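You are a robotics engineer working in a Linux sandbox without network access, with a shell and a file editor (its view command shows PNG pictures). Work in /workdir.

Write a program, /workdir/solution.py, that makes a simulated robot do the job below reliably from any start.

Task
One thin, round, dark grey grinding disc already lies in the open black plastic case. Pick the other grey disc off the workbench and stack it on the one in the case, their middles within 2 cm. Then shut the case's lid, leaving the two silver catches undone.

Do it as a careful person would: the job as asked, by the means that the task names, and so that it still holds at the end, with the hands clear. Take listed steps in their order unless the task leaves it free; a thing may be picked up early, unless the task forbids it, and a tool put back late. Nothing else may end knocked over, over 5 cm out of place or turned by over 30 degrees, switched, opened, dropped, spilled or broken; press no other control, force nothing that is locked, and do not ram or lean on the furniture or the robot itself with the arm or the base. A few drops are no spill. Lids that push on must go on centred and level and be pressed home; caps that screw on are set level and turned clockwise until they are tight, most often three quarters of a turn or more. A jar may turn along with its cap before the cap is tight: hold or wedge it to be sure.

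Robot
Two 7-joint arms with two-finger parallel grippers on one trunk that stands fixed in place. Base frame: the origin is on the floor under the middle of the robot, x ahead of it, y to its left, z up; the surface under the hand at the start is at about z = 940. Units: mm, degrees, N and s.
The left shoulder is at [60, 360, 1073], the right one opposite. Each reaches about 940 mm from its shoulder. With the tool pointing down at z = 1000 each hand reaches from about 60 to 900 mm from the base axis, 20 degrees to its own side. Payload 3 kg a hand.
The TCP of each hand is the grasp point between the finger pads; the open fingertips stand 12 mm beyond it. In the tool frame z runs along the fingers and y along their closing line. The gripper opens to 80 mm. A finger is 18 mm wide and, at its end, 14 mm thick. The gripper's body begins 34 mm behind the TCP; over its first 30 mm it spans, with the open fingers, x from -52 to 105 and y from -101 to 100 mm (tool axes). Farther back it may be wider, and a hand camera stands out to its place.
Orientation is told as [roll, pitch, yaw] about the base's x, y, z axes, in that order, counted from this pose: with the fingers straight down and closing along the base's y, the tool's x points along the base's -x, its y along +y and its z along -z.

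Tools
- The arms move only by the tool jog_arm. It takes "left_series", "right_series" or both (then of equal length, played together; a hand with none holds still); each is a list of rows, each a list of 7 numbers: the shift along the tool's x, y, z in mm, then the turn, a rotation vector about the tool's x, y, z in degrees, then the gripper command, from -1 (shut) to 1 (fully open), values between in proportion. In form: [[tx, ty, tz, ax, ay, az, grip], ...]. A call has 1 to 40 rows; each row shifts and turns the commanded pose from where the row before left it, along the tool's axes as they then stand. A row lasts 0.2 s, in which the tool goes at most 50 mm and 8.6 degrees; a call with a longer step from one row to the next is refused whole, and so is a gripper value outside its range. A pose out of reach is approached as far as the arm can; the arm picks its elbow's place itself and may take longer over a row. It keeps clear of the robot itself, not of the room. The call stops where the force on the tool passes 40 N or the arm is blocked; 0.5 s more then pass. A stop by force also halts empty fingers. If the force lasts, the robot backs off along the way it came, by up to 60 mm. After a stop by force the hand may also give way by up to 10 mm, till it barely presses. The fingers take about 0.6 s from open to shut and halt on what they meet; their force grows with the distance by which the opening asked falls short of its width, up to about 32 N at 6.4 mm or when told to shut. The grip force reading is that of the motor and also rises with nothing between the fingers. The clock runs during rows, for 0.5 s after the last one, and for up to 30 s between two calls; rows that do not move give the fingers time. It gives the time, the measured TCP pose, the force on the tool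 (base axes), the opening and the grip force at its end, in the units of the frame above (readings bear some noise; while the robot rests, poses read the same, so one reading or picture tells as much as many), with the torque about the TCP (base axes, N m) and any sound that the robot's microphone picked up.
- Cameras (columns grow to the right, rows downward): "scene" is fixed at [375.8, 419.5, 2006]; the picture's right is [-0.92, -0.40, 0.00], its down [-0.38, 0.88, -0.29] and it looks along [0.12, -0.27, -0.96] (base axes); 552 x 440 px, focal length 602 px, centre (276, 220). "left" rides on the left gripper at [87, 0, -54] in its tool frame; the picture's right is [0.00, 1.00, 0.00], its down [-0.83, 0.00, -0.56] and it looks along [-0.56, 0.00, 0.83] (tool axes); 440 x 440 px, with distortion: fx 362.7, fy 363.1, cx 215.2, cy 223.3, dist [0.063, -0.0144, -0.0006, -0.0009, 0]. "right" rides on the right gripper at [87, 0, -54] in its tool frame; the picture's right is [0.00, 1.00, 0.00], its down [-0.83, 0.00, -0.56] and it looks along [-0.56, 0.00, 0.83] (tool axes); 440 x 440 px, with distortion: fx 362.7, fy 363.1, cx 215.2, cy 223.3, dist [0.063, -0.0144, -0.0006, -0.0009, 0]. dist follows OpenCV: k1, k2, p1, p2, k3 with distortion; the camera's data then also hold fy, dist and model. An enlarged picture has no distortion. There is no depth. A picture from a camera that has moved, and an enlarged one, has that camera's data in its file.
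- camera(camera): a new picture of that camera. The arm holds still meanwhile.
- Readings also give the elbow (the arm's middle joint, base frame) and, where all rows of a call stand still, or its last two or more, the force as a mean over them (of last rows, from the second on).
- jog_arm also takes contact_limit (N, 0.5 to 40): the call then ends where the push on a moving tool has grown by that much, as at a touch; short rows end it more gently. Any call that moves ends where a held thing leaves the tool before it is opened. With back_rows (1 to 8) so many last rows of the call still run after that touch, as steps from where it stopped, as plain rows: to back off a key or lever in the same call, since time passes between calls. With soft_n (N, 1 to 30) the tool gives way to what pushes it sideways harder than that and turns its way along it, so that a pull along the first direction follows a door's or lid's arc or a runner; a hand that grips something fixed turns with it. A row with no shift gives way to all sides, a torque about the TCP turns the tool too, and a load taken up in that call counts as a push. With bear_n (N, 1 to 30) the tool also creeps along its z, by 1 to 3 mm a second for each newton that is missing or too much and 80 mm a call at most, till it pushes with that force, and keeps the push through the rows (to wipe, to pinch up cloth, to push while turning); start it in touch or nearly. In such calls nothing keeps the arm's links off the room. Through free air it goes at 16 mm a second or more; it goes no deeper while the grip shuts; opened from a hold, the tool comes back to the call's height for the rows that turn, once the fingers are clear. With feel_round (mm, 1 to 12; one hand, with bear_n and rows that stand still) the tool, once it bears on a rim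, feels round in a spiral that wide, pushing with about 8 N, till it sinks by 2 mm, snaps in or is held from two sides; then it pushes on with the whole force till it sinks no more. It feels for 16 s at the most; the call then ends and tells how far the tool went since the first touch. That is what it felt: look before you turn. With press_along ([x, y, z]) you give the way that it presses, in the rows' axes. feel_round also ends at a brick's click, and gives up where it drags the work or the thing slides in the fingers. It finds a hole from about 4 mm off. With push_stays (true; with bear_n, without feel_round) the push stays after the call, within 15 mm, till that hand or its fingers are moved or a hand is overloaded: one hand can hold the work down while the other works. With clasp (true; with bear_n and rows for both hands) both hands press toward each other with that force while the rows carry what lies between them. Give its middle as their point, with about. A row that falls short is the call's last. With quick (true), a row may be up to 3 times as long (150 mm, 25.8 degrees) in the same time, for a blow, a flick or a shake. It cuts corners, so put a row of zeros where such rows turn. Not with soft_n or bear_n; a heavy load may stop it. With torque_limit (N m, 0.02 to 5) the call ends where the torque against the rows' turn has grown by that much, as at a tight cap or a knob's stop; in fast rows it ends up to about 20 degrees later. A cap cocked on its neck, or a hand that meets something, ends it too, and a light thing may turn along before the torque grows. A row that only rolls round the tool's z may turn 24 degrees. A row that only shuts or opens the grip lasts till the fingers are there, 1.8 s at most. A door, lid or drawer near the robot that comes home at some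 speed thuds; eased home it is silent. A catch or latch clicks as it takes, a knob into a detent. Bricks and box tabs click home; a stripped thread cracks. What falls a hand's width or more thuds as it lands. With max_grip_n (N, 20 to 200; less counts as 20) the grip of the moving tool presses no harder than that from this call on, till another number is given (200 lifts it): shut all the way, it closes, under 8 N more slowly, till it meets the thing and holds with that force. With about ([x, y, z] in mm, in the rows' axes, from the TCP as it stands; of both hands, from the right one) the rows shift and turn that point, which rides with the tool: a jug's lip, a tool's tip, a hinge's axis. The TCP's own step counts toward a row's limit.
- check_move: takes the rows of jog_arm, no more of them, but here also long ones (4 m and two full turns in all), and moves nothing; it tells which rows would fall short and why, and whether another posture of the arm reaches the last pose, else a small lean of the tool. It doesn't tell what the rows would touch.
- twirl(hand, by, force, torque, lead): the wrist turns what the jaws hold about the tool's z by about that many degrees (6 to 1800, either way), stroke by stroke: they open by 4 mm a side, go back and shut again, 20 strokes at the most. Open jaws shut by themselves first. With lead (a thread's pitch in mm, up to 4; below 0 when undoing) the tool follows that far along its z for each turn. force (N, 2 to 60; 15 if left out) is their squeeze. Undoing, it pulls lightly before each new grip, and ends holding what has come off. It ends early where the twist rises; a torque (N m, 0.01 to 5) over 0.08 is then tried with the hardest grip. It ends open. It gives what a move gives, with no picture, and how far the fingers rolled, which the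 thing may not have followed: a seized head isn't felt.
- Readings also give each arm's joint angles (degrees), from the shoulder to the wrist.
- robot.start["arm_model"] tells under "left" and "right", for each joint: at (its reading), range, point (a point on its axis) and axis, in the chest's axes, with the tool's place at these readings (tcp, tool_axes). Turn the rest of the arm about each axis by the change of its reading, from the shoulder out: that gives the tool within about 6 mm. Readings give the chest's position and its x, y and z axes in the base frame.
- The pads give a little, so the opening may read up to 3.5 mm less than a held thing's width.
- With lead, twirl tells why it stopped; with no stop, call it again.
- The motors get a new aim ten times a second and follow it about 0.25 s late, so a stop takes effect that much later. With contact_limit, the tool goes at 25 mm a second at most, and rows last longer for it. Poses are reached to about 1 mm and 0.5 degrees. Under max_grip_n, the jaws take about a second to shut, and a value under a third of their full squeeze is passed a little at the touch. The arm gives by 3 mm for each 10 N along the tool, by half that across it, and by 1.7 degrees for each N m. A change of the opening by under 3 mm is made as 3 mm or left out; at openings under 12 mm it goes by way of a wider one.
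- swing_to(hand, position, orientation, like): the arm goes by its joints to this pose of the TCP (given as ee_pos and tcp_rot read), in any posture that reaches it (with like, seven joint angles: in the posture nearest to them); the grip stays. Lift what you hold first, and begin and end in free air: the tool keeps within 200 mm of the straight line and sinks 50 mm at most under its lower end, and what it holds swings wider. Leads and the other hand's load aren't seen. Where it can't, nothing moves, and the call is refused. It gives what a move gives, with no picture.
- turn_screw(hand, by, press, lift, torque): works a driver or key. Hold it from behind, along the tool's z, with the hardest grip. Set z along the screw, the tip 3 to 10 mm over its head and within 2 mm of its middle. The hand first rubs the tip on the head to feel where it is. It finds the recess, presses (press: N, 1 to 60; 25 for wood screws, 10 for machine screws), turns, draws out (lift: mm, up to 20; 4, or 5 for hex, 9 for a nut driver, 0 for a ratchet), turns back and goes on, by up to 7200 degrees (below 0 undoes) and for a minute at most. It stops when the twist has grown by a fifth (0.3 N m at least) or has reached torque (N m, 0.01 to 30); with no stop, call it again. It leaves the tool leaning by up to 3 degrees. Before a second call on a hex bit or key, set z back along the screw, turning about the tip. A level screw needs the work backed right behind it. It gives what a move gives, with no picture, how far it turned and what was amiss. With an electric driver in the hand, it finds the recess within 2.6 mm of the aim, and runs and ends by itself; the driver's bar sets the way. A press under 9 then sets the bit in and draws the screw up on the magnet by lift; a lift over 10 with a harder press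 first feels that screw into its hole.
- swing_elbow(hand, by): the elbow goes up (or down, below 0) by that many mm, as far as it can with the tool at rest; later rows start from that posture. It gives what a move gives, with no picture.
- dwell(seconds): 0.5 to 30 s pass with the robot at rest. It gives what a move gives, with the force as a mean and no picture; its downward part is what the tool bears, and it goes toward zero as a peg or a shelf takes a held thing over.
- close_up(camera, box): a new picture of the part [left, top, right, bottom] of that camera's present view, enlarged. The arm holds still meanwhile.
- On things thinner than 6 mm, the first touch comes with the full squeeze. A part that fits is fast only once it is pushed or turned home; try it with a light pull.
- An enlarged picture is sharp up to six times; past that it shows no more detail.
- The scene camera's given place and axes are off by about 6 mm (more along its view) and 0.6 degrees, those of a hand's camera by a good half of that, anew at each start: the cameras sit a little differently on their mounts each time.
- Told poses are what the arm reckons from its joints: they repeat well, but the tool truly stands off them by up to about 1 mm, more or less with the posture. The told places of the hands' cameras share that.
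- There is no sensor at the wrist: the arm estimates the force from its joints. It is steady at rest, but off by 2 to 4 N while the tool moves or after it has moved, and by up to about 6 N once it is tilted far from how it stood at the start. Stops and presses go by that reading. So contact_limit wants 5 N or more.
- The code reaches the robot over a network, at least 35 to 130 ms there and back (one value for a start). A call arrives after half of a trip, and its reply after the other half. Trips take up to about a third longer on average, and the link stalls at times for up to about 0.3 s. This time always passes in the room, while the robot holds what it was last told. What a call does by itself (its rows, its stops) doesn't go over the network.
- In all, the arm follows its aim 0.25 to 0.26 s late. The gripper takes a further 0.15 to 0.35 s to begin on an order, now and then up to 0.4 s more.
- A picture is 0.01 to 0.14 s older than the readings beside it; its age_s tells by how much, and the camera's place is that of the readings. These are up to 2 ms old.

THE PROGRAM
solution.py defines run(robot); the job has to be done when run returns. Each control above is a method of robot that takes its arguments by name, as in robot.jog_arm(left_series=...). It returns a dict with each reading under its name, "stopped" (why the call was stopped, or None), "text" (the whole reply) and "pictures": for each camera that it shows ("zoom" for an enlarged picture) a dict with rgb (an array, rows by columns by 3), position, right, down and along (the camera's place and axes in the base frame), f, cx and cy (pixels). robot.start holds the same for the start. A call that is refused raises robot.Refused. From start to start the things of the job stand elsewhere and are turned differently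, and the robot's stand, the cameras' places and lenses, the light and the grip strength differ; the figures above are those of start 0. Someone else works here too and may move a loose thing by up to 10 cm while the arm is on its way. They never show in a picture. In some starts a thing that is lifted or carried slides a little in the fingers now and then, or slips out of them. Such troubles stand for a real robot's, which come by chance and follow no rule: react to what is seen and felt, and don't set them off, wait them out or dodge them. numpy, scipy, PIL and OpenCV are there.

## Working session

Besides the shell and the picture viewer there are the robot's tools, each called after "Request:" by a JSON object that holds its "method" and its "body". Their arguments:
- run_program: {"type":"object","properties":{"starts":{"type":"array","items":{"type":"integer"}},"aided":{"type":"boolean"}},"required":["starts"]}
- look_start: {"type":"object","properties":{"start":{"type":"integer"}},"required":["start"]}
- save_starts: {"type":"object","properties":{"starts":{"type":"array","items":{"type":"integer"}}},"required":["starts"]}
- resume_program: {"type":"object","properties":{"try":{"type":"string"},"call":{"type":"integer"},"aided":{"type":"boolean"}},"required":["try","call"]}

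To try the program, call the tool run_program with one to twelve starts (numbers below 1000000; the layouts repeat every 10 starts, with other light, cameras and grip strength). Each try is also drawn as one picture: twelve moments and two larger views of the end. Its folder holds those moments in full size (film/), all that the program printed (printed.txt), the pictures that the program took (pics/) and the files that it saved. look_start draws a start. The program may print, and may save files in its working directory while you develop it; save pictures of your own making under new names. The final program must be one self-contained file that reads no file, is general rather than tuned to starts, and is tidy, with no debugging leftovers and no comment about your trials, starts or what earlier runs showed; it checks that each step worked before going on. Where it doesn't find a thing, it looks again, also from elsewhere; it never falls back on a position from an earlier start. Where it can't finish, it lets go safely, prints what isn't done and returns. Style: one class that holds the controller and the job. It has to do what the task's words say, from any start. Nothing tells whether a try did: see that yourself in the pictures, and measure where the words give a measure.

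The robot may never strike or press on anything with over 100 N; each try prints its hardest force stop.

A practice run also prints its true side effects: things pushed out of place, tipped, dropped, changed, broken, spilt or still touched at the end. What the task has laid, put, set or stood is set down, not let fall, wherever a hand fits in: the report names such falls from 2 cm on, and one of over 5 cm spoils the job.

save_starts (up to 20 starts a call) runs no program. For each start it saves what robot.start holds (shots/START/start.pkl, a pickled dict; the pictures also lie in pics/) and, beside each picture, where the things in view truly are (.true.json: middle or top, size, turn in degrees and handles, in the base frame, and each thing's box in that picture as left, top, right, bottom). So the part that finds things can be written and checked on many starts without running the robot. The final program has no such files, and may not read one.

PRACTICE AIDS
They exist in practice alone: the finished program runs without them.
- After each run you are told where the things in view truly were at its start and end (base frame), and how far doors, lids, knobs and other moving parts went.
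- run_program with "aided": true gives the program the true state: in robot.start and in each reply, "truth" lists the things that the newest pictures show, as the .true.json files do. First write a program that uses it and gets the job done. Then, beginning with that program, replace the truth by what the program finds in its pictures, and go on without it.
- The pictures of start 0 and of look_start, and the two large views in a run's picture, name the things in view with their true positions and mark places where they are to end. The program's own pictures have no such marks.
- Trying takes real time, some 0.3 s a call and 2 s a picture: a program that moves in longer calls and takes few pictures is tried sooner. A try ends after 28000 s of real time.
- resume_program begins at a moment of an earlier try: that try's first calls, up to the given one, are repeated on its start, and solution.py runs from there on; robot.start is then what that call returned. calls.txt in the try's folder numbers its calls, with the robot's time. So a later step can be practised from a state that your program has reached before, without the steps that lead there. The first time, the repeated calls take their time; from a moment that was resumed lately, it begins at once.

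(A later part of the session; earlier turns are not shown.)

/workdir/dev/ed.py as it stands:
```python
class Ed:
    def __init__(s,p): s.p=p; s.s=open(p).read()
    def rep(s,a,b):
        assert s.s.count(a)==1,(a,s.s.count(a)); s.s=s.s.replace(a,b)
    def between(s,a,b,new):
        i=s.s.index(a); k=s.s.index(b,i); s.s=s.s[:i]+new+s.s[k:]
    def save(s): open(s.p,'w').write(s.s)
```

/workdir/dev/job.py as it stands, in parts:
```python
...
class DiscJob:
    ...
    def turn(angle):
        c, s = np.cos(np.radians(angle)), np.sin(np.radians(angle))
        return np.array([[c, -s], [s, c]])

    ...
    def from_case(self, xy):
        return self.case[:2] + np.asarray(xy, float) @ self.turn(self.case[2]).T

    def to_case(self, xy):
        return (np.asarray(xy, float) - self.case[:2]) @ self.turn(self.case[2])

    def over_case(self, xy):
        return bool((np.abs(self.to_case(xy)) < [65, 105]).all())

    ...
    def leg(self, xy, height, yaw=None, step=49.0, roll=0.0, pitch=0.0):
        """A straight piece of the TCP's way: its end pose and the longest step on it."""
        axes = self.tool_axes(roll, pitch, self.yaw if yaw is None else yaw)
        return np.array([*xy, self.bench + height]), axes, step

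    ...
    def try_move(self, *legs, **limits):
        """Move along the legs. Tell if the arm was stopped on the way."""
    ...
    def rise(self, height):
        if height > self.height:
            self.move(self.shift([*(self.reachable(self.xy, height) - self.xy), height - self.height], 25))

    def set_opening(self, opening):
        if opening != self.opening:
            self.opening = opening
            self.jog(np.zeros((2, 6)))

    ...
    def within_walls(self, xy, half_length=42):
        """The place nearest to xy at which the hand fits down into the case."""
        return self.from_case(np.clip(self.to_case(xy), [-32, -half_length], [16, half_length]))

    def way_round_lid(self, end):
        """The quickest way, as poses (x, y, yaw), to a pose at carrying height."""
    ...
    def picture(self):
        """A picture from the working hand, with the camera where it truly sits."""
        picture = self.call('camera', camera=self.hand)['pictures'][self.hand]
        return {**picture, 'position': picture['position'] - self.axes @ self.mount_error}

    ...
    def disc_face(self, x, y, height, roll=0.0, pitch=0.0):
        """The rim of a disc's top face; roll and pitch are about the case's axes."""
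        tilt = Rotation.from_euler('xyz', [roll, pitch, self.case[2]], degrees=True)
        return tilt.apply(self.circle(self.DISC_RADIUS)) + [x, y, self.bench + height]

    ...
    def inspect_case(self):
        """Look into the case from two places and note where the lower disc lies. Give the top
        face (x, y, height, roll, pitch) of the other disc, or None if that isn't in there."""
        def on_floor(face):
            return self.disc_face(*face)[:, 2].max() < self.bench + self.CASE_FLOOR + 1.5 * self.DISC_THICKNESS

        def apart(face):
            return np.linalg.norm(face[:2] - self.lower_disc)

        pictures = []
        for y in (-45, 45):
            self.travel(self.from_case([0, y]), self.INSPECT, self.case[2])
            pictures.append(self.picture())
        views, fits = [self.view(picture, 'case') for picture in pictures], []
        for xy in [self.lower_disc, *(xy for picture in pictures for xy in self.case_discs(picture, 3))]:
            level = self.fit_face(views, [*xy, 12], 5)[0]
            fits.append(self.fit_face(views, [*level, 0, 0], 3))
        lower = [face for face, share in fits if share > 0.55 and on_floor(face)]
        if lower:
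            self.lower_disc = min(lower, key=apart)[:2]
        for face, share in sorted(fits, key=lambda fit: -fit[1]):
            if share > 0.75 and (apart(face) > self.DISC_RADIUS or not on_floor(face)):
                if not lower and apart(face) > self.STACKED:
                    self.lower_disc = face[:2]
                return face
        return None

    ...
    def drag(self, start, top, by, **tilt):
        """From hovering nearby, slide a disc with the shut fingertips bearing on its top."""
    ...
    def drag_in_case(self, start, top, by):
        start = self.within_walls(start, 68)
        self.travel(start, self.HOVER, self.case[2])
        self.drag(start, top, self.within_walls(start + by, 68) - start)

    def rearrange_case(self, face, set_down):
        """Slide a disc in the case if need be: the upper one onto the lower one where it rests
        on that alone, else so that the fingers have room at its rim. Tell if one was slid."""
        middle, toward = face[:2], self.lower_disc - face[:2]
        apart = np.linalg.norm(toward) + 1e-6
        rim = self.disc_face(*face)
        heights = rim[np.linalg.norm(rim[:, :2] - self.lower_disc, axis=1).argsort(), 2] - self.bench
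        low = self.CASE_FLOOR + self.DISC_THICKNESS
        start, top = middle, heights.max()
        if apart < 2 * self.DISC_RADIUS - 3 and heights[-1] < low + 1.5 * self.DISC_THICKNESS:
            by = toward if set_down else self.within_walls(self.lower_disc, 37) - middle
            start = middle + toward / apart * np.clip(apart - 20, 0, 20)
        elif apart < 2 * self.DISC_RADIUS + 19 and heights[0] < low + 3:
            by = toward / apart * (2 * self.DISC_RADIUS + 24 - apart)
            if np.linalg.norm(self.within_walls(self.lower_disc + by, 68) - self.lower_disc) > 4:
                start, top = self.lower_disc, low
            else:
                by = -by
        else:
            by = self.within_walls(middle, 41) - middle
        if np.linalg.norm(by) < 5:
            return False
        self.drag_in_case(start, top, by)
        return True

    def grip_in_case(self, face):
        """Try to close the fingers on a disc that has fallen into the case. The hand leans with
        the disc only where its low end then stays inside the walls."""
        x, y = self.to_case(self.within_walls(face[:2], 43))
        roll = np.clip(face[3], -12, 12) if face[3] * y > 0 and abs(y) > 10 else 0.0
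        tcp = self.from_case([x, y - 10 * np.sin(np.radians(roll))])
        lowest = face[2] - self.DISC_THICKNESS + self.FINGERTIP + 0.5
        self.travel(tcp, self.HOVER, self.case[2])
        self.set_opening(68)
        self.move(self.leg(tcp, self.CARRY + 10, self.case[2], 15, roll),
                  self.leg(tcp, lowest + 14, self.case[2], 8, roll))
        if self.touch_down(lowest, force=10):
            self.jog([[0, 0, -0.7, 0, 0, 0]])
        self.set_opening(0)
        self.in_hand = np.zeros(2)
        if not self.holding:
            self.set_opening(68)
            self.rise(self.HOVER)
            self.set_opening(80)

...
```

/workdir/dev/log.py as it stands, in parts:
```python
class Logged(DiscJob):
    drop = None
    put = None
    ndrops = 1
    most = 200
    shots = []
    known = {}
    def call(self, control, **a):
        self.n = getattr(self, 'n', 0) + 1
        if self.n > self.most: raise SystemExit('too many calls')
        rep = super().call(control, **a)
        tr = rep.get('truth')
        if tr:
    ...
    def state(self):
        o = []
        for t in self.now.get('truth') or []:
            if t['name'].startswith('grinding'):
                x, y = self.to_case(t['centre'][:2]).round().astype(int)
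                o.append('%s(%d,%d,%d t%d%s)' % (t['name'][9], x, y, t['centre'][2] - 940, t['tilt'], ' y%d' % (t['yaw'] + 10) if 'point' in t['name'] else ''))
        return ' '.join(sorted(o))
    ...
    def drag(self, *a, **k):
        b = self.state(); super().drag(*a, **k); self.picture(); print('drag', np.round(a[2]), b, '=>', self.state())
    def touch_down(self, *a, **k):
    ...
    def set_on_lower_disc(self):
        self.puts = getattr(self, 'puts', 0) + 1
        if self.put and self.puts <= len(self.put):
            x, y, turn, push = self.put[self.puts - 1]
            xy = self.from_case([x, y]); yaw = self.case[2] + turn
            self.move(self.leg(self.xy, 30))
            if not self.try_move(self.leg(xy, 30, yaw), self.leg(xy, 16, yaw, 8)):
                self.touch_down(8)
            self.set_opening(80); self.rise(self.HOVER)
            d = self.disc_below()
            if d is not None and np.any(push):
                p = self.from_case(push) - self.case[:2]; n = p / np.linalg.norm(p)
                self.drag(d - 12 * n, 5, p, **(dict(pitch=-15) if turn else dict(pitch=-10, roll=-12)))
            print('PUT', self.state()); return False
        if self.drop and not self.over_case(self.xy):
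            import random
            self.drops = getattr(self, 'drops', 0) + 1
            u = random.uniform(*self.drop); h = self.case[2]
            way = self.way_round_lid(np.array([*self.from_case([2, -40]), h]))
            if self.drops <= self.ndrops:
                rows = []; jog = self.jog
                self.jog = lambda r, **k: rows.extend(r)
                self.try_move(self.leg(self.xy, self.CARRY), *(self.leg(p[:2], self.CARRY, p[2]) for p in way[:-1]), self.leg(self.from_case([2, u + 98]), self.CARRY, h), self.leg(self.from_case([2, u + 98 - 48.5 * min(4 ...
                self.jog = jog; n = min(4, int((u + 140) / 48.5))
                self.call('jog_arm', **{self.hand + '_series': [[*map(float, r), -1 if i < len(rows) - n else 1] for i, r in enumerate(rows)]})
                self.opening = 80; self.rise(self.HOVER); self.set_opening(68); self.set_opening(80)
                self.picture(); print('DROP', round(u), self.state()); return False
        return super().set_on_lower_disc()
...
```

```bash
cd /workdir && python - <<'EOF'
import sys; sys.path.insert(0,'dev')
from ed import Ed
e=Ed('dev/job.py')
e.rep("if not lower and apart(face) > self.STACKED:","if not lower and apart(face) > self.DISC_RADIUS / 2:")
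e.between("    def rearrange_case(self, face, set_down):","    def grip_in_case(self, face):",'''    def rearrange_case(self, face, set_down):
        """Slide a disc in the case if need be: the upper one onto the lower one where nothing
        else props it up, or either so that the fingers have room. Tell if one was slid."""
        size, low = 2 * self.DISC_RADIUS, self.CASE_FLOOR + self.DISC_THICKNESS
        middle, rim = face[:2], self.disc_face(*face)
        apart = np.linalg.norm(self.lower_disc - middle) + 1e-6
        toward = (self.lower_disc - middle) / apart
        heights, distances = rim[:, 2] - self.bench, np.linalg.norm(rim[:, :2] - self.lower_disc, axis=1)
        overlapping = apart < size - 3
        propped = heights[distances > self.DISC_RADIUS].max(initial=0) > low + self.DISC_THICKNESS + 3
        crowded = not overlapping and apart < size + 19 and heights[distances.argmin()] < low + self.DISC_THICKNESS
        start, goal = middle, self.within_walls(middle, 41)
        if overlapping and not propped:
            start = middle + toward * np.clip(apart - 20, 0, 20)
            goal = self.lower_disc if set_down else self.within_walls(self.lower_disc, 37)
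        elif crowded:
            aside = self.within_walls(middle + toward * (size + 25), 68)
            if np.linalg.norm(aside - self.lower_disc) > 5:
                self.drag_in_case(self.lower_disc, low, aside - self.lower_disc)
                self.lower_disc = aside
                return True
            goal = self.lower_disc - toward * (size + 25)
        if np.linalg.norm(goal - middle) < 5:
            return False
        self.drag_in_case(start, heights.max(), goal - middle)
        return True

''')
e.save()
e=Ed('dev/log.py')
e.rep('''        if self.drop and not self.over_case(self.xy):''','''        if self.low and self.puts <= len(self.low):
            import random
            xy = self.from_case([random.uniform(-5, 5), random.uniform(*self.low[self.puts - 1])]); h = self.case[2]
            if self.over_case(self.xy): legs = [self.leg(self.xy, 45, h, 15)]
            else: legs = [self.leg(self.xy, self.CARRY), *(self.leg(p[:2], self.CARRY, p[2]) for p in self.way_round_lid(np.array([*xy, h])))]
            self.try_move(*legs, self.leg(xy, random.choice([45, 70]), h, 20))
            self.set_opening(68); self.rise(self.HOVER); self.set_opening(80); print('LOW', self.to_case(xy).round()); return False
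        if self.drop and not self.over_case(self.xy):''')
e.rep("    put = None\n","    put = None\n    low = None\n")
e.rep("b = self.state(); super().drag(*a, **k); self.picture(); print('drag', np.round(a[2]), b, '=>', self.state())","super().drag(*a, **k); print('drag', self.to_case(a[0]).round(), np.round(a[2] @ self.turn(self.case[2])))")
e.save()
EOF
python dev/t13.py all | cut -c1-130 | grep -v -E "^BAD 023200" | awk '/BAD/ || /^[0-9]+ / || /154#8|157#1|#6 |163#2|161#2/'; cat dev/job.py dev/log.py | sed 's/^    low = None/    low = [(-12, 42)]/' > solution.py
```

```text
152 188 1.367898533553191
BAD 026153#2 (2,-41,9 t0) (1,21,9 t0) | low [  3. -63.] up [ 2. 22.] [ 9. -0. -0.] drag [  3. -40.] by [  0. -23.]
BAD 026153#3 (2,-41,9 t0) (1,18,9 t0) | low [  3. -65.] up [ 2. 20.] [ 8. -1. -1.] drag [  3. -40.] by [  0. -25.]
BAD 026153#4 (2,-41,9 t0) (1,17,9 t0) | low [  3. -65.] up [ 2. 20.] [ 8. -0. -1.] drag [  3. -40.] by [  0. -25.]
BAD 026153#5 (2,-41,9 t0) (1,17,9 t0) | low [  3. -65.] up [ 2. 20.] [ 7. -0. -2.] drag [  3. -40.] by [  0. -25.]
BAD 026153#6 (1,-44,9 t0) (0,15,9 t0) | low [  3. -68.] up [ 1. 17.] [ 8. -1. -1.] drag [  2. -43.] by [  0. -25.]
BAD 026153#7 (1,-44,9 t0) (0,15,9 t0) | low [  3. -68.] up [ 2. 17.] [ 8. -0. -2.] drag [  3. -43.] by [  0. -25.]
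BAD 026153#8 (1,-44,9 t0) (0,15,9 t0) | low [  3. -68.] up [ 2. 17.] [ 8. -0. -1.] drag [  3. -43.] by [  0. -25.]
BAD 026153#9 (2,-46,9 t0) (1,13,9 t0) | low [  3. -68.] up [ 2. 15.] [ 8. -0. -1.] drag [  3. -44.] by [  1. -24.]
BAD 026153#10 (0,-62,9 t0) (0,-3,9 t0) | low [  2. -68.] up [ 1. -1.] [ 8. -0. -1.] drag [  2. -61.] by [ 0. -7.]
BAD 026153#11 (0,-62,9 t0) (0,-3,9 t0) | low [  2. -68.] up [ 1. -1.] [ 8. -1. -1.] drag [  1. -61.] by [ 0. -7.]
BAD 026153#12 (0,-62,9 t0) (0,-3,9 t0) | low [  2. -68.] up [ 1. -1.] [ 8. -0. -1.] drag [  2. -61.] by [ 0. -7.]
BAD 026153#13 (1,-75,9 t0) (2,-16,9 t0) | low [  2. -68.] up [  3. -14.] [ 8. -1. -1.] drag [  2. -73.] by [-0.  5.]
BAD 026156#1 (3,-40,9 t0) (13,19,19 t18) | low [ -1. -66.] up [12. 18.] [16. 14. -8.] drag [  3. -41.] by [ -4. -26.]
BAD 026156#2 (12,-11,9 t0) (-2,-70,9 t0) | low [16. 12.] up [ -2. -71.] [ 8. -0.  0.] drag [ 12. -12.] by [ 4. 23.]
BAD 026156#3 (-1,-36,9 t0) (16,20,9 t0) | low [16. 43.] up [ -1. -38.] [ 8. -1. -0.] drag [16. 19.] by [-0. 24.]
BAD 026156#4 (-3,-49,9 t0) (20,9,9 t0) | low [-11. -68.] up [20.  8.] [ 7. -0. -1.] drag [ -3. -50.] by [ -8. -18.]
BAD 026156#5 (-4,-53,9 t0) (27,-2,9 t0) | low [-16. -68.] up [27. -3.] [ 7. -1. -1.] drag [ -3. -55.] by [-13. -13.]
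BAD 026157#1 (2,-36,9 t0) (-7,24,17 t14) | low [  6. -60.] up [-8. 24.] [ 14.   7. -14.] drag [  2. -36.] by [  4. -24.]
BAD 026157#2 (4,-61,9 t0) (-8,0,9 t0) | low [ 10. -68.] up [-8.  0.] [ 7. -0. -1.] drag [  5. -60.] by [ 5. -8.]
BAD 026157#3 (4,-61,9 t0) (-8,0,9 t0) | low [  9. -68.] up [-8. -0.] [ 8. -0. -0.] drag [  4. -60.] by [ 5. -8.]
BAD 026157#4 (8,-72,9 t0) (-9,-15,9 t0) | low [ 15. -68.] up [ -9. -13.] [ 6. -0. -1.] drag [  8. -71.] by [7. 3.]
BAD 026157#5 (27,-76,9 t0) (-16,-15,9 t0) | low [ 16. -68.] up [-15. -14.] [ 6. -0. -1.] drag [ 27. -76.] by [-11.   8.]
BAD 026157#6 (27,-76,9 t0) (20,-6,16 t13) | low [ 16. -68.] up [21. -6.] [ 13.   7. -10.] drag [ 27. -76.] by [-11.   8.]
BAD 027161#9 (1,-54,9 t0) (0,14,16 t13) | low [  1. -68.] up [-1. 12.] [ 15.   7. -11.] drag [  1. -55.] by [  1. -13.]
BAD 027161#10 (1,-55,9 t0) (-1,6,15 t11) | low [  2. -68.] up [-2.  3.] [13.  8. -8.] drag [  1. -56.] by [  1. -12.]
BAD 027161#11 (3,-72,9 t0) (0,-8,9 t0) | low [  3. -68.] up [-1. -9.] [ 7.  0. -1.] drag [  2. -73.] by [1. 5.]
BAD 027161#12 (5,-77,9 t0) (4,-18,9 t0) | low [  5. -68.] up [  3. -19.] [ 7.  0. -1.] drag [  4. -79.] by [ 0. 11.]
BAD 027163#8 (5,-42,9 t0) (-7,17,14 t10) | low [  9. -66.] up [-9. 17.] [14.  8. -5.] drag [  3. -41.] by [  5. -25.]
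BAD 027163#9 (5,-42,9 t0) (-8,17,14 t9) | low [  9. -66.] up [-10.  17.] [13.  7. -6.] drag [  4. -41.] by [  6. -24.]
BAD 027163#10 (5,-42,9 t0) (-8,17,14 t9) | low [  9. -66.] up [-10.  17.] [13.  9. -3.] drag [  3. -41.] by [  6. -25.]
BAD 027163#11 (5,-42,9 t0) (-8,17,14 t8) | low [  9. -66.] up [-10.  17.] [13.  9. -2.] drag [  4. -41.] by [  6. -25.]
026154#6 (3,-36,9 t0) (23,-3,13 t7) | low [  5. -34.] up [25. -1.] [12. -6.  4.] drag [ 15. -17.] by [-20. -34.]
026154#8 (9,-31,9 t0) (-9,17,17 t15) | low [  9. -30.] up [-9. 18.] [ 16.   2. -15.] grip
027161#2 (1,-40,9 t0) (4,-10,14 t9) | low [  1. -42.] up [  4. -11.] [13. -9. -1.] drag [  3. -22.] by [ -3. -26.]
027161#6 (1,-41,9 t0) (4,0,18 t7) | low [  1. -43.] up [ 3. -2.] [16.  5. -4.] grip
027163#2 (5,-40,9 t0) (0,-8,14 t9) | low [  3. -40.] up [-2. -7.] [14. -8. -0.] drag [  0. -20.] by [  5. -30.]
027163#6 (5,-41,9 t0) (-6,7,13 t6) | low [  4. -41.] up [-7.  7.] [11. -5. -2.] drag [ -3. -12.] by [ 11. -44.]
```

Request:
{"method": "run_program", "body": {"starts": [170,171,172,173,174,175,176,177], "aided": true}}

```text
start 170: the program ran to its end; ended at 117 s after 72 calls; force stops 0; side effects: none; picture: runs/029_start170/film.png
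truly, at the start (base frame, mm): grinding disc middle [660.0, 464.0, 942.0], turned 163.0 degrees; grinding disc middle [495.0, 95.0, 946.0], turned 180.0 degrees; bit case lid middle [599.0, 117.0, 1054.0], turned to 110.0 degrees (shut 0.0, open 110.0); left catch of the bit case middle [444.0, 248.0, 970.0], turned to 70.0 degrees (shut 0.0, open 70.0); right catch of the bit case middle [408.0, 48.0, 970.0], turned to 70.0 degrees (shut 0.0, open 70.0); brown paper middle [412.0, -80.0, 941.0], its own corners [[446.0, 23.0, 940.0], [361.0, 16.0, 940.0], [378.0, -183.0, 940.0], [463.0, -176.0, 940.0]], 100% lying open; grinding point middle [509.0, 194.0, 951.0], turned -10.0 degrees; bit case middle [500.0, 135.0, 967.0], turned -100.0 degrees; grinding point middle [504.0, 165.0, 951.0], turned -10.0 degrees
truly, at the end (base frame, mm): grinding disc middle [497.0, 93.0, 951.0], turned 161.0 degrees; bit case lid middle [499.0, 135.0, 1009.0], turned to -0.0 degrees (shut 0.0, open 110.0); bit case middle [500.0, 135.0, 967.0], turned -100.0 degrees; left catch of the bit case middle [444.0, 248.0, 970.0], turned to 70.0 degrees (shut 0.0, open 70.0); right catch of the bit case middle [408.0, 48.0, 970.0], turned to 70.0 degrees (shut 0.0, open 70.0); brown paper middle [412.0, -80.0, 941.0], its own corners [[446.0, 23.0, 940.0], [361.0, 16.0, 940.0], [378.0, -183.0, 940.0], [463.0, -176.0, 940.0]], 100% lying open; rag middle [571.0, -297.0, 954.0], its own corners [[580.0, -276.0, 941.0], [488.0, -247.0, 941.0], [577.0, -405.0, 941.0], [700.0, -310.0, 941.0]], 27% lying open
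truly, parts that move: bit case lid turns from 0 (shut) to 110 (open) degrees: 110 at the start, -0 to 110 on the way, -0 at the end; left catch of the bit case turns from 0 (shut) to 70 (open) degrees: 70 at the start, 70 to 70 on the way, 70 at the end; right catch of the bit case turns from 0 (shut) to 70 (open) degrees: 70 at the start, 70 to 70 on the way, 70 at the end; radio volume knob turns from 0 (shut) to 270 (open) degrees: 0 at the start, 0 to 0 on the way, 0 at the end; radio tuning knob turns from 0 (shut) to 270 (open) degrees: 0 at the start, 0 to 0 on the way, 0 at the end
calib True [-3.2  2.2  0.8] case [500.  135.5 -10. ] lower [495.5  95.9]
bench [102. 361.] -> [101. 352.] 
bench [101. 352.] -> [ 99. 353.] HELD [-0.4  0.8] yaw -10
LOW [-0. 21.]
insp [ -0.5  19.1  14.3   7.5 -14.5] low [  3.3 -40.6] d(-1,19,14 t15) d(2,-41,6 t0) p(-1,59,11 t0 y0) p(2,30,11 t0 y-1)
drag [  3. -41.] [  2. -25.]
insp [ -1.2  19.   15.5   6.6 -12.4] low [  4.1 -63.9] d(-1,19,14 t15) d(4,-65,6 t0) p(-1,59,11 t0 y0) p(2,30,11 t0 y0)
incase True 23.9 58.2
insp [  5.5 -41.1  10.7  -1.8  -2.4] low [  5.5 -41.1] d(4,-42,11 t0) d(4,-65,6 t0) p(-1,59,11 t0 y0) p(2,31,11 t0 y-1)
Done: the disc is stacked and the lid is shut.

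start 171: the program ran to its end; ended at 124 s after 76 calls; force stops 0; side effects: none; picture: runs/029_start171/film.png
truly, at the start (base frame, mm): grinding disc middle [598.0, 312.0, 942.0], turned 115.0 degrees; grinding disc middle [445.0, 95.0, 946.0], turned 180.0 degrees; bit case lid middle [549.0, 117.0, 1054.0], turned to 110.0 degrees (shut 0.0, open 110.0); left catch of the bit case middle [394.0, 248.0, 970.0], turned to 70.0 degrees (shut 0.0, open 70.0); grinding point middle [459.0, 194.0, 951.0], turned -10.0 degrees; grinding point middle [454.0, 165.0, 951.0], turned -10.0 degrees; bit case middle [450.0, 135.0, 967.0], turned -100.0 degrees; right catch of the bit case middle [358.0, 48.0, 970.0], turned to 70.0 degrees (shut 0.0, open 70.0); brown paper middle [362.0, -80.0, 941.0], its own corners [[396.0, 23.0, 940.0], [311.0, 16.0, 940.0], [328.0, -183.0, 940.0], [413.0, -176.0, 940.0]], 100% lying open
truly, at the end (base frame, mm): bit case lid middle [449.0, 135.0, 1009.0], turned to -0.0 degrees (shut 0.0, open 110.0); bit case middle [450.0, 135.0, 967.0], turned -100.0 degrees; right catch of the bit case middle [358.0, 48.0, 970.0], turned to 70.0 degrees (shut 0.0, open 70.0); left catch of the bit case middle [394.0, 248.0, 970.0], turned to 70.0 degrees (shut 0.0, open 70.0); brown paper middle [362.0, -80.0, 941.0], its own corners [[396.0, 23.0, 940.0], [311.0, 16.0, 940.0], [328.0, -183.0, 940.0], [413.0, -176.0, 940.0]], 100% lying open; rag middle [521.0, -297.0, 954.0], its own corners [[530.0, -276.0, 941.0], [439.0, -247.0, 941.0], [527.0, -404.0, 941.0], [650.0, -310.0, 941.0]], 27% lying open
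truly, parts that move: bit case lid turns from 0 (shut) to 110 (open) degrees: 110 at the start, -0 to 110 on the way, -0 at the end; left catch of the bit case turns from 0 (shut) to 70 (open) degrees: 70 at the start, 70 to 70 on the way, 70 at the end; right catch of the bit case turns from 0 (shut) to 70 (open) degrees: 70 at the start, 70 to 70 on the way, 70 at the end; radio volume knob turns from 0 (shut) to 270 (open) degrees: 0 at the start, 0 to 0 on the way, 0 at the end; radio tuning knob turns from 0 (shut) to 270 (open) degrees: 0 at the start, 0 to 0 on the way, 0 at the end
calib True [-4.9  1.7 12.3] case [449.2 133.7 -10.1] lower [444.6  94.7]
search d(115,202,2 t0) d(3,-39,6 t0) p(-1,32,11 t0 y0) p(-1,61,11 t0 y0)
bench [114. 201.] -> [114. 201.] HELD [-0.3 -1.1] yaw -85
LOW [-1. -7.]
insp [-4.4 -5.7 12.1 -7.6 -3.3] low [  2.9 -39.6] d(-4,-6,11 t8) d(3,-39,6 t0) p(-1,32,11 t0 y0) p(-1,61,11 t0 y0)
drag [ -1. -20.] [  7. -31.]
insp [  3.1 -36.   12.8  -1.6  -0.4] low [  2.9 -39.6] d(3,-36,11 t0) d(3,-39,6 t0) p(-1,32,11 t0 y0) p(-1,61,11 t0 y0)
incase True 22.1 58.4
insp [  2.5 -40.4  13.2  -0.6  -0.3] low [  2.9 -39.6] d(3,-39,6 t0) d(3,-40,11 t0) p(-1,32,11 t0 y0) p(-1,61,11 t0 y0)
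Done: the disc is stacked and the lid is shut.

start 172: the program ran to its end; ended at 125 s after 76 calls; force stops 0; side effects: none; picture: runs/029_start172/film.png
truly, at the start (base frame, mm): grinding disc middle [750.0, 594.0, 942.0], turned -104.0 degrees; grinding disc middle [545.0, 145.0, 946.0], turned 180.0 degrees; bit case lid middle [649.0, 167.0, 1054.0], turned to 110.0 degrees (shut 0.0, open 110.0); right catch of the bit case middle [458.0, 98.0, 970.0], turned to 70.0 degrees (shut 0.0, open 70.0); brown paper middle [462.0, -30.0, 941.0], its own corners [[496.0, 73.0, 940.0], [411.0, 66.0, 940.0], [428.0, -133.0, 940.0], [513.0, -126.0, 940.0]], 100% lying open; bit case middle [550.0, 185.0, 967.0], turned -100.0 degrees; rag middle [621.0, -247.0, 954.0], its own corners [[630.0, -226.0, 941.0], [539.0, -197.0, 941.0], [627.0, -354.0, 941.0], [750.0, -260.0, 941.0]], 27% lying open; grinding point middle [554.0, 215.0, 951.0], turned -10.0 degrees; left catch of the bit case middle [494.0, 298.0, 970.0], turned to 70.0 degrees (shut 0.0, open 70.0); grinding point middle [559.0, 244.0, 951.0], turned -10.0 degrees
truly, at the end (base frame, mm): grinding disc middle [545.0, 143.0, 951.0], turned -104.0 degrees; bit case lid middle [549.0, 185.0, 1009.0], turned to -0.0 degrees (shut 0.0, open 110.0); bit case middle [550.0, 185.0, 967.0], turned -100.0 degrees; right catch of the bit case middle [458.0, 97.0, 970.0], turned to 70.0 degrees (shut 0.0, open 70.0); left catch of the bit case middle [494.0, 298.0, 970.0], turned to 70.0 degrees (shut 0.0, open 70.0); rag middle [621.0, -247.0, 954.0], its own corners [[630.0, -226.0, 941.0], [539.0, -197.0, 941.0], [627.0, -354.0, 941.0], [750.0, -260.0, 941.0]], 27%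 lying open; brown paper middle [462.0, -30.0, 941.0], its own corners [[496.0, 73.0, 940.0], [411.0, 66.0, 940.0], [428.0, -133.0, 940.0], [513.0, -126.0, 940.0]], 100% lying open; squeeze bottle middle [725.0, -520.0, 1060.0], turned -180.0 degrees
truly, parts that move: bit case lid turns from 0 (shut) to 110 (open) degrees: 110 at the start, -0 to 110 on the way, -0 at the end; right catch of the bit case turns from 0 (shut) to 70 (open) degrees: 70 at the start, 70 to 70 on the way, 70 at the end; left catch of the bit case turns from 0 (shut) to 70 (open) degrees: 70 at the start, 70 to 70 on the way, 70 at the end; radio volume knob turns from 0 (shut) to 270 (open) degrees: 0 at the start, 0 to 0 on the way, 0 at the end; radio tuning knob turns from 0 (shut) to 270 (open) degrees: 0 at the start, 0 to 0 on the way, 0 at the end
calib True [ 3.2 -0.8 -4.2] case [552.  182.9 -10.2] lower [546.4 143.9]
bench [119. 436.] -> [124. 438.] 
bench [124. 438.] -> [121. 436.] HELD [-2.4 -1.5] yaw -10
LOW [ 1. -8.]
insp [ 3.8 -4.1 11.  -8.3 -2.3] low [  2.5 -40.3] d(0,-39,6 t0) d(1,-3,11 t8) p(-4,32,11 t0 y0) p(-4,61,11 t0 y0)
drag [  3. -20.] [ -1. -33.]
insp [  2.5 -36.6  11.8  -2.8  -1.9] low [  2.5 -40.3] d(0,-35,11 t0) d(0,-39,6 t0) p(-4,32,11 t0 y0) p(-4,61,11 t0 y0)
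incase True 20.3 58.4
insp [  2.  -41.9  12.9  -1.   -1. ] low [  2.5 -40.3] d(0,-40,6 t0) d(0,-41,11 t0) p(-4,32,11 t0 y0) p(-4,61,11 t0 y0)
Done: the disc is stacked and the lid is shut.

start 173: the program ran to its end; ended at 116 s after 76 calls; force stops 0; side effects: none; picture: runs/029_start173/film.png
truly, at the start (base frame, mm): grinding disc middle [588.0, 352.0, 942.0], turned -19.0 degrees; grinding disc middle [495.0, 45.0, 946.0], turned 180.0 degrees; bit case lid middle [599.0, 67.0, 1054.0], turned to 110.0 degrees (shut 0.0, open 110.0); right catch of the bit case middle [408.0, -2.0, 970.0], turned to 70.0 degrees (shut 0.0, open 70.0); brown paper middle [412.0, -130.0, 941.0], its own corners [[446.0, -27.0, 940.0], [361.0, -34.0, 940.0], [378.0, -233.0, 940.0], [463.0, -226.0, 940.0]], 100% lying open; left catch of the bit case middle [444.0, 198.0, 970.0], turned to 70.0 degrees (shut 0.0, open 70.0); bit case middle [500.0, 85.0, 967.0], turned -100.0 degrees; spring clamp middle [769.0, 628.0, 952.0], turned -120.0 degrees; grinding point middle [509.0, 144.0, 951.0], turned -10.0 degrees
truly, at the end (base frame, mm): grinding disc middle [496.0, 44.0, 951.0], turned -22.0 degrees; bit case lid middle [499.0, 85.0, 1009.0], turned to -0.0 degrees (shut 0.0, open 110.0); bit case middle [500.0, 85.0, 967.0], turned -100.0 degrees; right catch of the bit case middle [408.0, -2.0, 970.0], turned to 70.0 degrees (shut 0.0, open 70.0); left catch of the bit case middle [444.0, 198.0, 970.0], turned to 70.0 degrees (shut 0.0, open 70.0); brown paper middle [412.0, -130.0, 941.0], its own corners [[446.0, -27.0, 940.0], [361.0, -34.0, 940.0], [378.0, -233.0, 940.0], [463.0, -226.0, 940.0]], 100% lying open; rag middle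 [571.0, -347.0, 954.0], its own corners [[580.0, -326.0, 941.0], [488.0, -297.0, 941.0], [577.0, -455.0, 941.0], [700.0, -360.0, 941.0]], 27% lying open
truly, parts that move: bit case lid turns from 0 (shut) to 110 (open) degrees: 110 at the start, -0 to 110 on the way, -0 at the end; right catch of the bit case turns from 0 (shut) to 70 (open) degrees: 70 at the start, 70 to 70 on the way, 70 at the end; left catch of the bit case turns from 0 (shut) to 70 (open) degrees: 70 at the start, 70 to 70 on the way, 70 at the end; radio volume knob turns from 0 (shut) to 270 (open) degrees: 0 at the start, 0 to 0 on the way, 0 at the end; radio tuning knob turns from 0 (shut) to 270 (open) degrees: 0 at the start, 0 to 0 on the way, 0 at the end
calib True [-2.4 -0.8 -3.6] case [499.4  84.   -9.9] lower [494.   44.7]
bench [ 26. 277.] -> [ 41. 278.] 
bench [ 41. 278.] -> [ 40. 277.] HELD [-0.  -1.2] yaw -9
  t 38.6 at [2. 4.] 74.0  the held thing left the tool; the comma
LOW [3. 3.]
insp [  0.2  53.6  17.2   0.  -12.9] low [  2.6 -40. ] d(0,54,16 t11) d(2,-39,6 t0) p(1,29,11 t0 y1) p(1,59,11 t0 y-3)
drag [ 0. 54.] [  0. -13.]
insp [  0.9  40.8  18.2   0.5 -11.9] low [  2.4 -40. ] d(1,42,16 t11) d(2,-39,6 t0) p(2,20,11 t0 y1) p(2,49,11 t0 y-2)
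incase True 24.9 58.5
insp [  3.5 -40.6  12.8  -0.3  -1. ] low [  2.4 -40. ] d(2,-39,6 t0) d(4,-40,11 t0) p(2,20,11 t0 y1) p(2,49,11 t0 y-2)
Done: the disc is stacked and the lid is shut.

start 174: the program ran to its end; ended at 100 s after 62 calls; force stops 0; side effects: none; picture: runs/029_start174/film.png
truly, at the start (base frame, mm): grinding disc middle [521.0, 316.0, 942.0], turned 79.0 degrees; grinding disc middle [445.0, 95.0, 946.0], turned 180.0 degrees; bit case lid middle [549.0, 117.0, 1054.0], turned to 110.0 degrees (shut 0.0, open 110.0); right catch of the bit case middle [358.0, 48.0, 970.0], turned to 70.0 degrees (shut 0.0, open 70.0); bit case middle [450.0, 135.0, 967.0], turned -100.0 degrees; brown paper middle [362.0, -80.0, 941.0], its own corners [[396.0, 23.0, 940.0], [311.0, 16.0, 940.0], [328.0, -183.0, 940.0], [413.0, -176.0, 940.0]], 100% lying open; grinding point middle [454.0, 165.0, 951.0], turned -10.0 degrees; left catch of the bit case middle [394.0, 248.0, 970.0], turned to 70.0 degrees (shut 0.0, open 70.0); grinding point middle [459.0, 194.0, 951.0], turned -10.0 degrees; rag middle [521.0, -297.0, 954.0], its own corners [[530.0, -276.0, 941.0], [439.0, -247.0, 941.0], [527.0, -404.0, 941.0], [650.0, -310.0, 941.0]], 27% lying open
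truly, at the end (base frame, mm): grinding disc middle [446.0, 96.0, 951.0], turned 159.0 degrees; bit case lid middle [449.0, 135.0, 1009.0], turned to -0.0 degrees (shut 0.0, open 110.0); bit case middle [450.0, 135.0, 967.0], turned -100.0 degrees; right catch of the bit case middle [358.0, 48.0, 970.0], turned to 70.0 degrees (shut 0.0, open 70.0); left catch of the bit case middle [394.0, 248.0, 970.0], turned to 70.0 degrees (shut 0.0, open 70.0); rag middle [521.0, -297.0, 954.0], its own corners [[530.0, -276.0, 941.0], [439.0, -247.0, 941.0], [527.0, -404.0, 941.0], [650.0, -310.0, 941.0]], 27% lying open; brown paper middle [362.0, -80.0, 941.0], its own corners [[396.0, 23.0, 940.0], [311.0, 16.0, 940.0], [328.0, -183.0, 940.0], [413.0, -176.0, 940.0]], 100% lying open; squeeze bottle middle [625.0, -570.0, 1060.0], turned -180.0 degrees
truly, parts that move: bit case lid turns from 0 (shut) to 110 (open) degrees: 110 at the start, -0 to 110 on the way, -0 at the end; right catch of the bit case turns from 0 (shut) to 70 (open) degrees: 70 at the start, 70 to 70 on the way, 70 at the end; left catch of the bit case turns from 0 (shut) to 70 (open) degrees: 70 at the start, 70 to 70 on the way, 70 at the end; radio volume knob turns from 0 (shut) to 270 (open) degrees: 0 at the start, 0 to 0 on the way, 0 at the end; radio tuning knob turns from 0 (shut) to 270 (open) degrees: 0 at the start, 0 to 0 on the way, 0 at the end
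calib True [-5.3  1.6  1.7] case [451.5 135.4  -9.6] lower [446.3  95.9]
bench [ 50. 194.] -> [ 40. 190.] 
bench [ 40. 190.] -> [ 42. 192.] HELD [-1.4  1.8] yaw -89
LOW [ 4. 27.]
insp [  4.6  26.7  18.5   1.  -12.1] low [  2.3 -40.2] d(0,-41,6 t0) d(3,25,17 t11) p(-2,59,11 t0 y0) p(0,29,11 t0 y0)
incase True 26.8 58.1
insp [  2.5 -39.1  13.6  -0.7  -0.7] low [  2.3 -40.2] d(0,-41,6 t0) d(1,-40,11 t0) p(-3,58,11 t0 y0) p(0,29,11 t0 y0)
Done: the disc is stacked and the lid is shut.

start 175: the program ran to its end; ended at 108 s after 69 calls; force stops 0; side effects: none; picture: runs/029_start175/film.png
truly, at the start (base frame, mm): grinding disc middle [713.0, 404.0, 942.0], turned 140.0 degrees; grinding disc middle [445.0, 145.0, 946.0], turned 180.0 degrees; bit case lid middle [550.0, 167.0, 1054.0], turned to 110.0 degrees (shut 0.0, open 110.0); right catch of the bit case middle [358.0, 98.0, 970.0], turned to 70.0 degrees (shut 0.0, open 70.0); brown paper middle [362.0, -30.0, 941.0], its own corners [[396.0, 73.0, 940.0], [311.0, 66.0, 940.0], [328.0, -133.0, 940.0], [413.0, -126.0, 940.0]], 100% lying open; left catch of the bit case middle [394.0, 298.0, 970.0], turned to 70.0 degrees (shut 0.0, open 70.0); bit case middle [450.0, 185.0, 967.0], turned -100.0 degrees; grinding point middle [459.0, 244.0, 951.0], turned -10.0 degrees; grinding point middle [454.0, 215.0, 951.0], turned -10.0 degrees
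truly, at the end (base frame, mm): grinding disc middle [445.0, 145.0, 951.0], turned 143.0 degrees; bit case lid middle [449.0, 185.0, 1009.0], turned to -0.0 degrees (shut 0.0, open 110.0); bit case middle [450.0, 185.0, 967.0], turned -100.0 degrees; right catch of the bit case middle [358.0, 98.0, 970.0], turned to 70.0 degrees (shut 0.0, open 70.0); left catch of the bit case middle [394.0, 298.0, 970.0], turned to 70.0 degrees (shut 0.0, open 70.0); brown paper middle [362.0, -30.0, 941.0], its own corners [[396.0, 73.0, 940.0], [311.0, 66.0, 940.0], [328.0, -133.0, 940.0], [413.0, -126.0, 940.0]], 100% lying open; rag middle [521.0, -247.0, 954.0], its own corners [[530.0, -226.0, 941.0], [438.0, -197.0, 941.0], [527.0, -355.0, 941.0], [650.0, -260.0, 941.0]], 27% lying open; squeeze bottle middle [625.0, -520.0, 1060.0], turned 180.0 degrees
truly, parts that move: bit case lid turns from 0 (shut) to 110 (open) degrees: 110 at the start, -0 to 110 on the way, -0 at the end; right catch of the bit case turns from 0 (shut) to 70 (open) degrees: 70 at the start, 70 to 70 on the way, 70 at the end; left catch of the bit case turns from 0 (shut) to 70 (open) degrees: 70 at the start, 70 to 70 on the way, 70 at the end; radio volume knob turns from 0 (shut) to 270 (open) degrees: 0 at the start, 0 to 0 on the way, 0 at the end; radio tuning knob turns from 0 (shut) to 270 (open) degrees: 0 at the start, 0 to 0 on the way, 0 at the end
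calib True [-3.8  0.3  5.5] case [448.5 184.8 -10.1] lower [443.8 145.5]
bench [225. 260.] -> [308. 291.] 
bench [308. 291.] -> [309. 291.] HELD [0.1 0.5] yaw -10
LOW [-2. 36.]
insp [ -3.4  33.5  15.8   1.  -13.5] low [  3.1 -40.2] d(-2,33,15 t11) d(4,-40,6 t0) p(0,60,11 t0 y0) p(1,31,11 t0 y1)
incase True 23.8 58.4
insp [  2.5 -39.9  13.   -0.6  -0.8] low [  3.1 -40.2] d(4,-40,11 t0) d(4,-40,6 t0) p(1,31,11 t0 y1) p(1,57,11 t0 y0)
Done: the disc is stacked and the lid is shut.

start 176: the program crashed; ended at 290 s after 200 calls; force stops 0; side effects: grinding point tipped; grinding point was pushed out of place; picture: runs/029_start176/film.png
truly, at the start (base frame, mm): grinding disc middle [528.0, 480.0, 942.0], turned -103.0 degrees; grinding disc middle [495.0, 95.0, 946.0], turned 180.0 degrees; bit case lid middle [599.0, 117.0, 1054.0], turned to 110.0 degrees (shut 0.0, open 110.0); right catch of the bit case middle [408.0, 48.0, 970.0], turned to 70.0 degrees (shut 0.0, open 70.0); brown paper middle [412.0, -80.0, 941.0], its own corners [[446.0, 23.0, 940.0], [361.0, 16.0, 940.0], [378.0, -183.0, 940.0], [463.0, -176.0, 940.0]], 100% lying open; left catch of the bit case middle [444.0, 248.0, 970.0], turned to 70.0 degrees (shut 0.0, open 70.0); bit case middle [500.0, 135.0, 967.0], turned -100.0 degrees; grinding point middle [504.0, 165.0, 951.0], turned -10.0 degrees; grinding point middle [509.0, 194.0, 951.0], turned -10.0 degrees; rag middle [571.0, -297.0, 954.0], its own corners [[580.0, -276.0, 941.0], [489.0, -247.0, 941.0], [577.0, -404.0, 941.0], [700.0, -310.0, 941.0]], 27% lying open
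truly, at the end (base frame, mm): grinding disc middle [490.0, 145.0, 946.0], turned -114.0 degrees; grinding disc middle [468.0, 66.0, 946.0], turned 179.0 degrees; bit case lid middle [599.0, 116.0, 1054.0], turned to 110.0 degrees (shut 0.0, open 110.0); bit case middle [500.0, 133.0, 967.0], turned -100.0 degrees; grinding point middle [511.0, 180.0, 951.0], turned -16.0 degrees; grinding point middle [518.0, 166.0, 948.0], turned -21.0 degrees; left catch of the bit case middle [443.0, 246.0, 970.0], turned to 70.0 degrees (shut 0.0, open 70.0); right catch of the bit case middle [408.0, 46.0, 970.0], turned to 70.0 degrees (shut 0.0, open 70.0); brown paper middle [412.0, -80.0, 941.0], its own corners [[446.0, 23.0, 940.0], [361.0, 16.0, 940.0], [378.0, -183.0, 940.0], [463.0, -176.0, 940.0]], 100% lying open; rag middle [571.0, -297.0, 954.0], its own corners [[580.0, -276.0, 941.0], [489.0, -247.0, 941.0], [577.0, -404.0, 941.0], [700.0, -310.0, 941.0]], 27% lying open; squeeze bottle middle [675.0, -570.0, 1060.0], turned -180.0 degrees
truly, parts that move: bit case lid turns from 0 (shut) to 110 (open) degrees: 110 at the start, 110 to 110 on the way, 110 at the end; right catch of the bit case turns from 0 (shut) to 70 (open) degrees: 70 at the start, 70 to 70 on the way, 70 at the end; left catch of the bit case turns from 0 (shut) to 70 (open) degrees: 70 at the start, 70 to 70 on the way, 70 at the end
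calib True [1.  3.5 3.7] case [498.5 131.7 -10.1] lower [494.2  92.3]
bench [-16. 360.] -> [-32. 346.] 
bench [-32. 346.] -> [-32. 343.] HELD [-0.5 -2. ] yaw -10
LOW [-5.  6.]
insp [-8.2 -0.2 15.   4.2 -3.4] low [  3.4 -40.1] d(-8,3,14 t5) d(3,-37,6 t0) p(-1,63,11 t0 y0) p(1,34,11 t0 y-1)
incase False 114.6 80.0
insp [-8.1 21.7  7.6 -0.7 -0.8] low [  3.1 -39.2] d(-8,25,6 t0) d(3,-36,6 t0) p(-1,65,11 t0 y-5) p(13,51,8 t90 y-11)
drag [  3. -39.] [  4. -23.]
insp [-8.1 19.9  7.9 -0.8 -0.5] low [-18.5 -72.7] d(-18,-70,6 t0) d(-9,23,6 t0) p(-1,63,11 t0 y-5) p(12,50,8 t90 y-10)
incase False 115.3 79.5
insp [-9.1 15.9  7.7 -1.2 -1. ] low [-18.5 -72.9] d(-10,19,6 t0) d(-18,-70,6 t0) p(0,60,11 t0 y-5) p(13,45,8 t90 y-11)
incase False 115.0 80.0
insp [-9.3 15.9  8.1 -1.2 -0.6] low [-18.7 -72.8] d(-10,19,6 t0) d(-18,-70,6 t0) p(0,62,11 t0 y-4) p(13,45,8 t90 y-11)
incase False 114.7 80.0
insp [-9.1 15.9  7.2 -1.2 -1.3] low [-18.6 -72.9] d(-10,19,6 t0) d(-18,-70,6 t0) p(-1,58,11 t0 y-5) p(13,45,8 t90 y-10)
incase False 114.8 79.8
insp [-9.2 15.9  7.5 -1.3 -0.9] low [-18.6 -72.9] d(-10,19,6 t0) d(-18,-70,6 t0) p(0,58,11 t0 y-5) p(13,45,8 t90 y-10)
incase False 114.8 80.0
insp [-9.6 11.9  7.4 -0.7 -1.2] low [-18.5 -72.9] d(-10,15,6 t0) d(-18,-70,6 t0) p(0,57,11 t0 y-5) p(12,41,8 t90 y-10)
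incase False 115.5 79.8
insp [-9.5 11.6  6.9 -1.4 -1.4] low [-18.3 -73. ] d(-10,15,6 t0) d(-18,-70,6 t0) p(12,41,8 t90 y-9) p(2,56,11 t0 y-3)
incase False 115.2 80.0
insp [-9.5 11.8  7.3 -1.5 -1.4] low [-18.2 -72.9] d(-10,15,6 t0) d(-18,-70,6 t0) p(12,41,8 t90 y-9) p(2,54,11 t0 y-4)
incase False 115.5 80.0
insp [-10.2   8.7   7.7  -1.3  -0.7] low [-18.2 -72.9] d(-11,12,6 t0) d(-18,-70,6 t0) p(13,38,8 t90 y-9) p(2,52,11 t0 y-5)
incase False 114.7 80.0
insp [-10.4   8.6   7.   -1.3  -1.1] low [-18.6 -72.5] d(-11,12,6 t0) d(-18,-70,6 t0) p(13,37,8 t90 y-11) p(4,50,11 t0 y-6)
incase False 115.3 80.0
insp [-9.9  8.1  6.4 -1.1 -1.6] low [-18.3 -73.1] d(-11,12,6 t0) d(-18,-70,6 t0) p(13,37,8 t90 y-11) p(4,50,11 t0 y-6)
incase False 115.6 80.0
insp [-10.3   8.1   7.7  -1.6  -0.7] low [-18.2 -73. ] d(-11,12,6 t0) d(-18,-70,6 t0) p(13,37,8 t90 y-11) p(4,50,11 t0 y-6)
too many calls

start 177: the program ran to its end; ended at 99 s after 62 calls; force stops 0; side effects: none; picture: runs/029_start177/film.png
truly, at the start (base frame, mm): grinding disc middle [803.0, 317.0, 942.0], turned 131.0 degrees; grinding disc middle [545.0, 95.0, 946.0], turned 180.0 degrees; bit case lid middle [649.0, 117.0, 1054.0], turned to 110.0 degrees (shut 0.0, open 110.0); left catch of the bit case middle [494.0, 248.0, 970.0], turned to 70.0 degrees (shut 0.0, open 70.0); right catch of the bit case middle [458.0, 48.0, 970.0], turned to 70.0 degrees (shut 0.0, open 70.0); brown paper middle [462.0, -80.0, 941.0], its own corners [[496.0, 23.0, 940.0], [411.0, 16.0, 940.0], [428.0, -184.0, 940.0], [513.0, -176.0, 940.0]], 100% lying open; grinding point middle [559.0, 194.0, 951.0], turned -10.0 degrees; bit case middle [550.0, 135.0, 967.0], turned -100.0 degrees; grinding point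 middle [554.0, 165.0, 951.0], turned -10.0 degrees; rag middle [621.0, -297.0, 954.0], its own corners [[630.0, -276.0, 941.0], [538.0, -247.0, 941.0], [627.0, -405.0, 941.0], [750.0, -310.0, 941.0]], 27% lying open
truly, at the end (base frame, mm): grinding disc middle [544.0, 93.0, 951.0], turned 124.0 degrees; bit case lid middle [550.0, 134.0, 1009.0], turned to -0.0 degrees (shut 0.0, open 110.0); bit case middle [550.0, 134.0, 967.0], turned -100.0 degrees; right catch of the bit case middle [458.0, 47.0, 970.0], turned to 70.0 degrees (shut 0.0, open 70.0); left catch of the bit case middle [494.0, 248.0, 970.0], turned to 70.0 degrees (shut 0.0, open 70.0); brown paper middle [462.0, -80.0, 941.0], its own corners [[496.0, 23.0, 940.0], [411.0, 16.0, 940.0], [428.0, -184.0, 940.0], [513.0, -176.0, 940.0]], 100% lying open; rag middle [621.0, -297.0, 954.0], its own corners [[630.0, -276.0, 941.0], [538.0, -247.0, 941.0], [627.0, -405.0, 941.0], [750.0, -310.0, 941.0]], 27% lying open; squeeze bottle middle [725.0, -570.0, 1060.0], turned 180.0 degrees
truly, parts that move: bit case lid turns from 0 (shut) to 110 (open) degrees: 110 at the start, -0 to 110 on the way, -0 at the end; left catch of the bit case turns from 0 (shut) to 70 (open) degrees: 70 at the start, 70 to 70 on the way, 70 at the end; right catch of the bit case turns from 0 (shut) to 70 (open) degrees: 70 at the start, 70 to 70 on the way, 70 at the end; radio volume knob turns from 0 (shut) to 270 (open) degrees: 0 at the start, 0 to 0 on the way, 0 at the end; radio tuning knob turns from 0 (shut) to 270 (open) degrees: 0 at the start, 0 to 0 on the way, 0 at the end
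calib True [ 7.6  2.2 -5.3] case [550.7 132.9 -10. ] lower [546.  94.]
bench [202. 237.] -> [218. 223.] 
bench [218. 223.] -> [218. 221.] HELD [-0.1 -2. ] yaw -10
LOW [-3. 17.]
insp [ -0.9  14.9  15.8   3.2 -15.1] low [  3.5 -40.2] d(-3,16,15 t12) d(1,-38,6 t0) p(-2,62,11 t0 y0) p(0,33,11 t0 y-1)
incase True 25.1 58.1
insp [  2.1 -41.6  12.1  -1.9  -0.9] low [  3.5 -40.2] d(0,-40,11 t0) d(1,-39,6 t0) p(-1,58,11 t0 y2) p(1,33,11 t0 y-1)
Done: the disc is stacked and the lid is shut.
```

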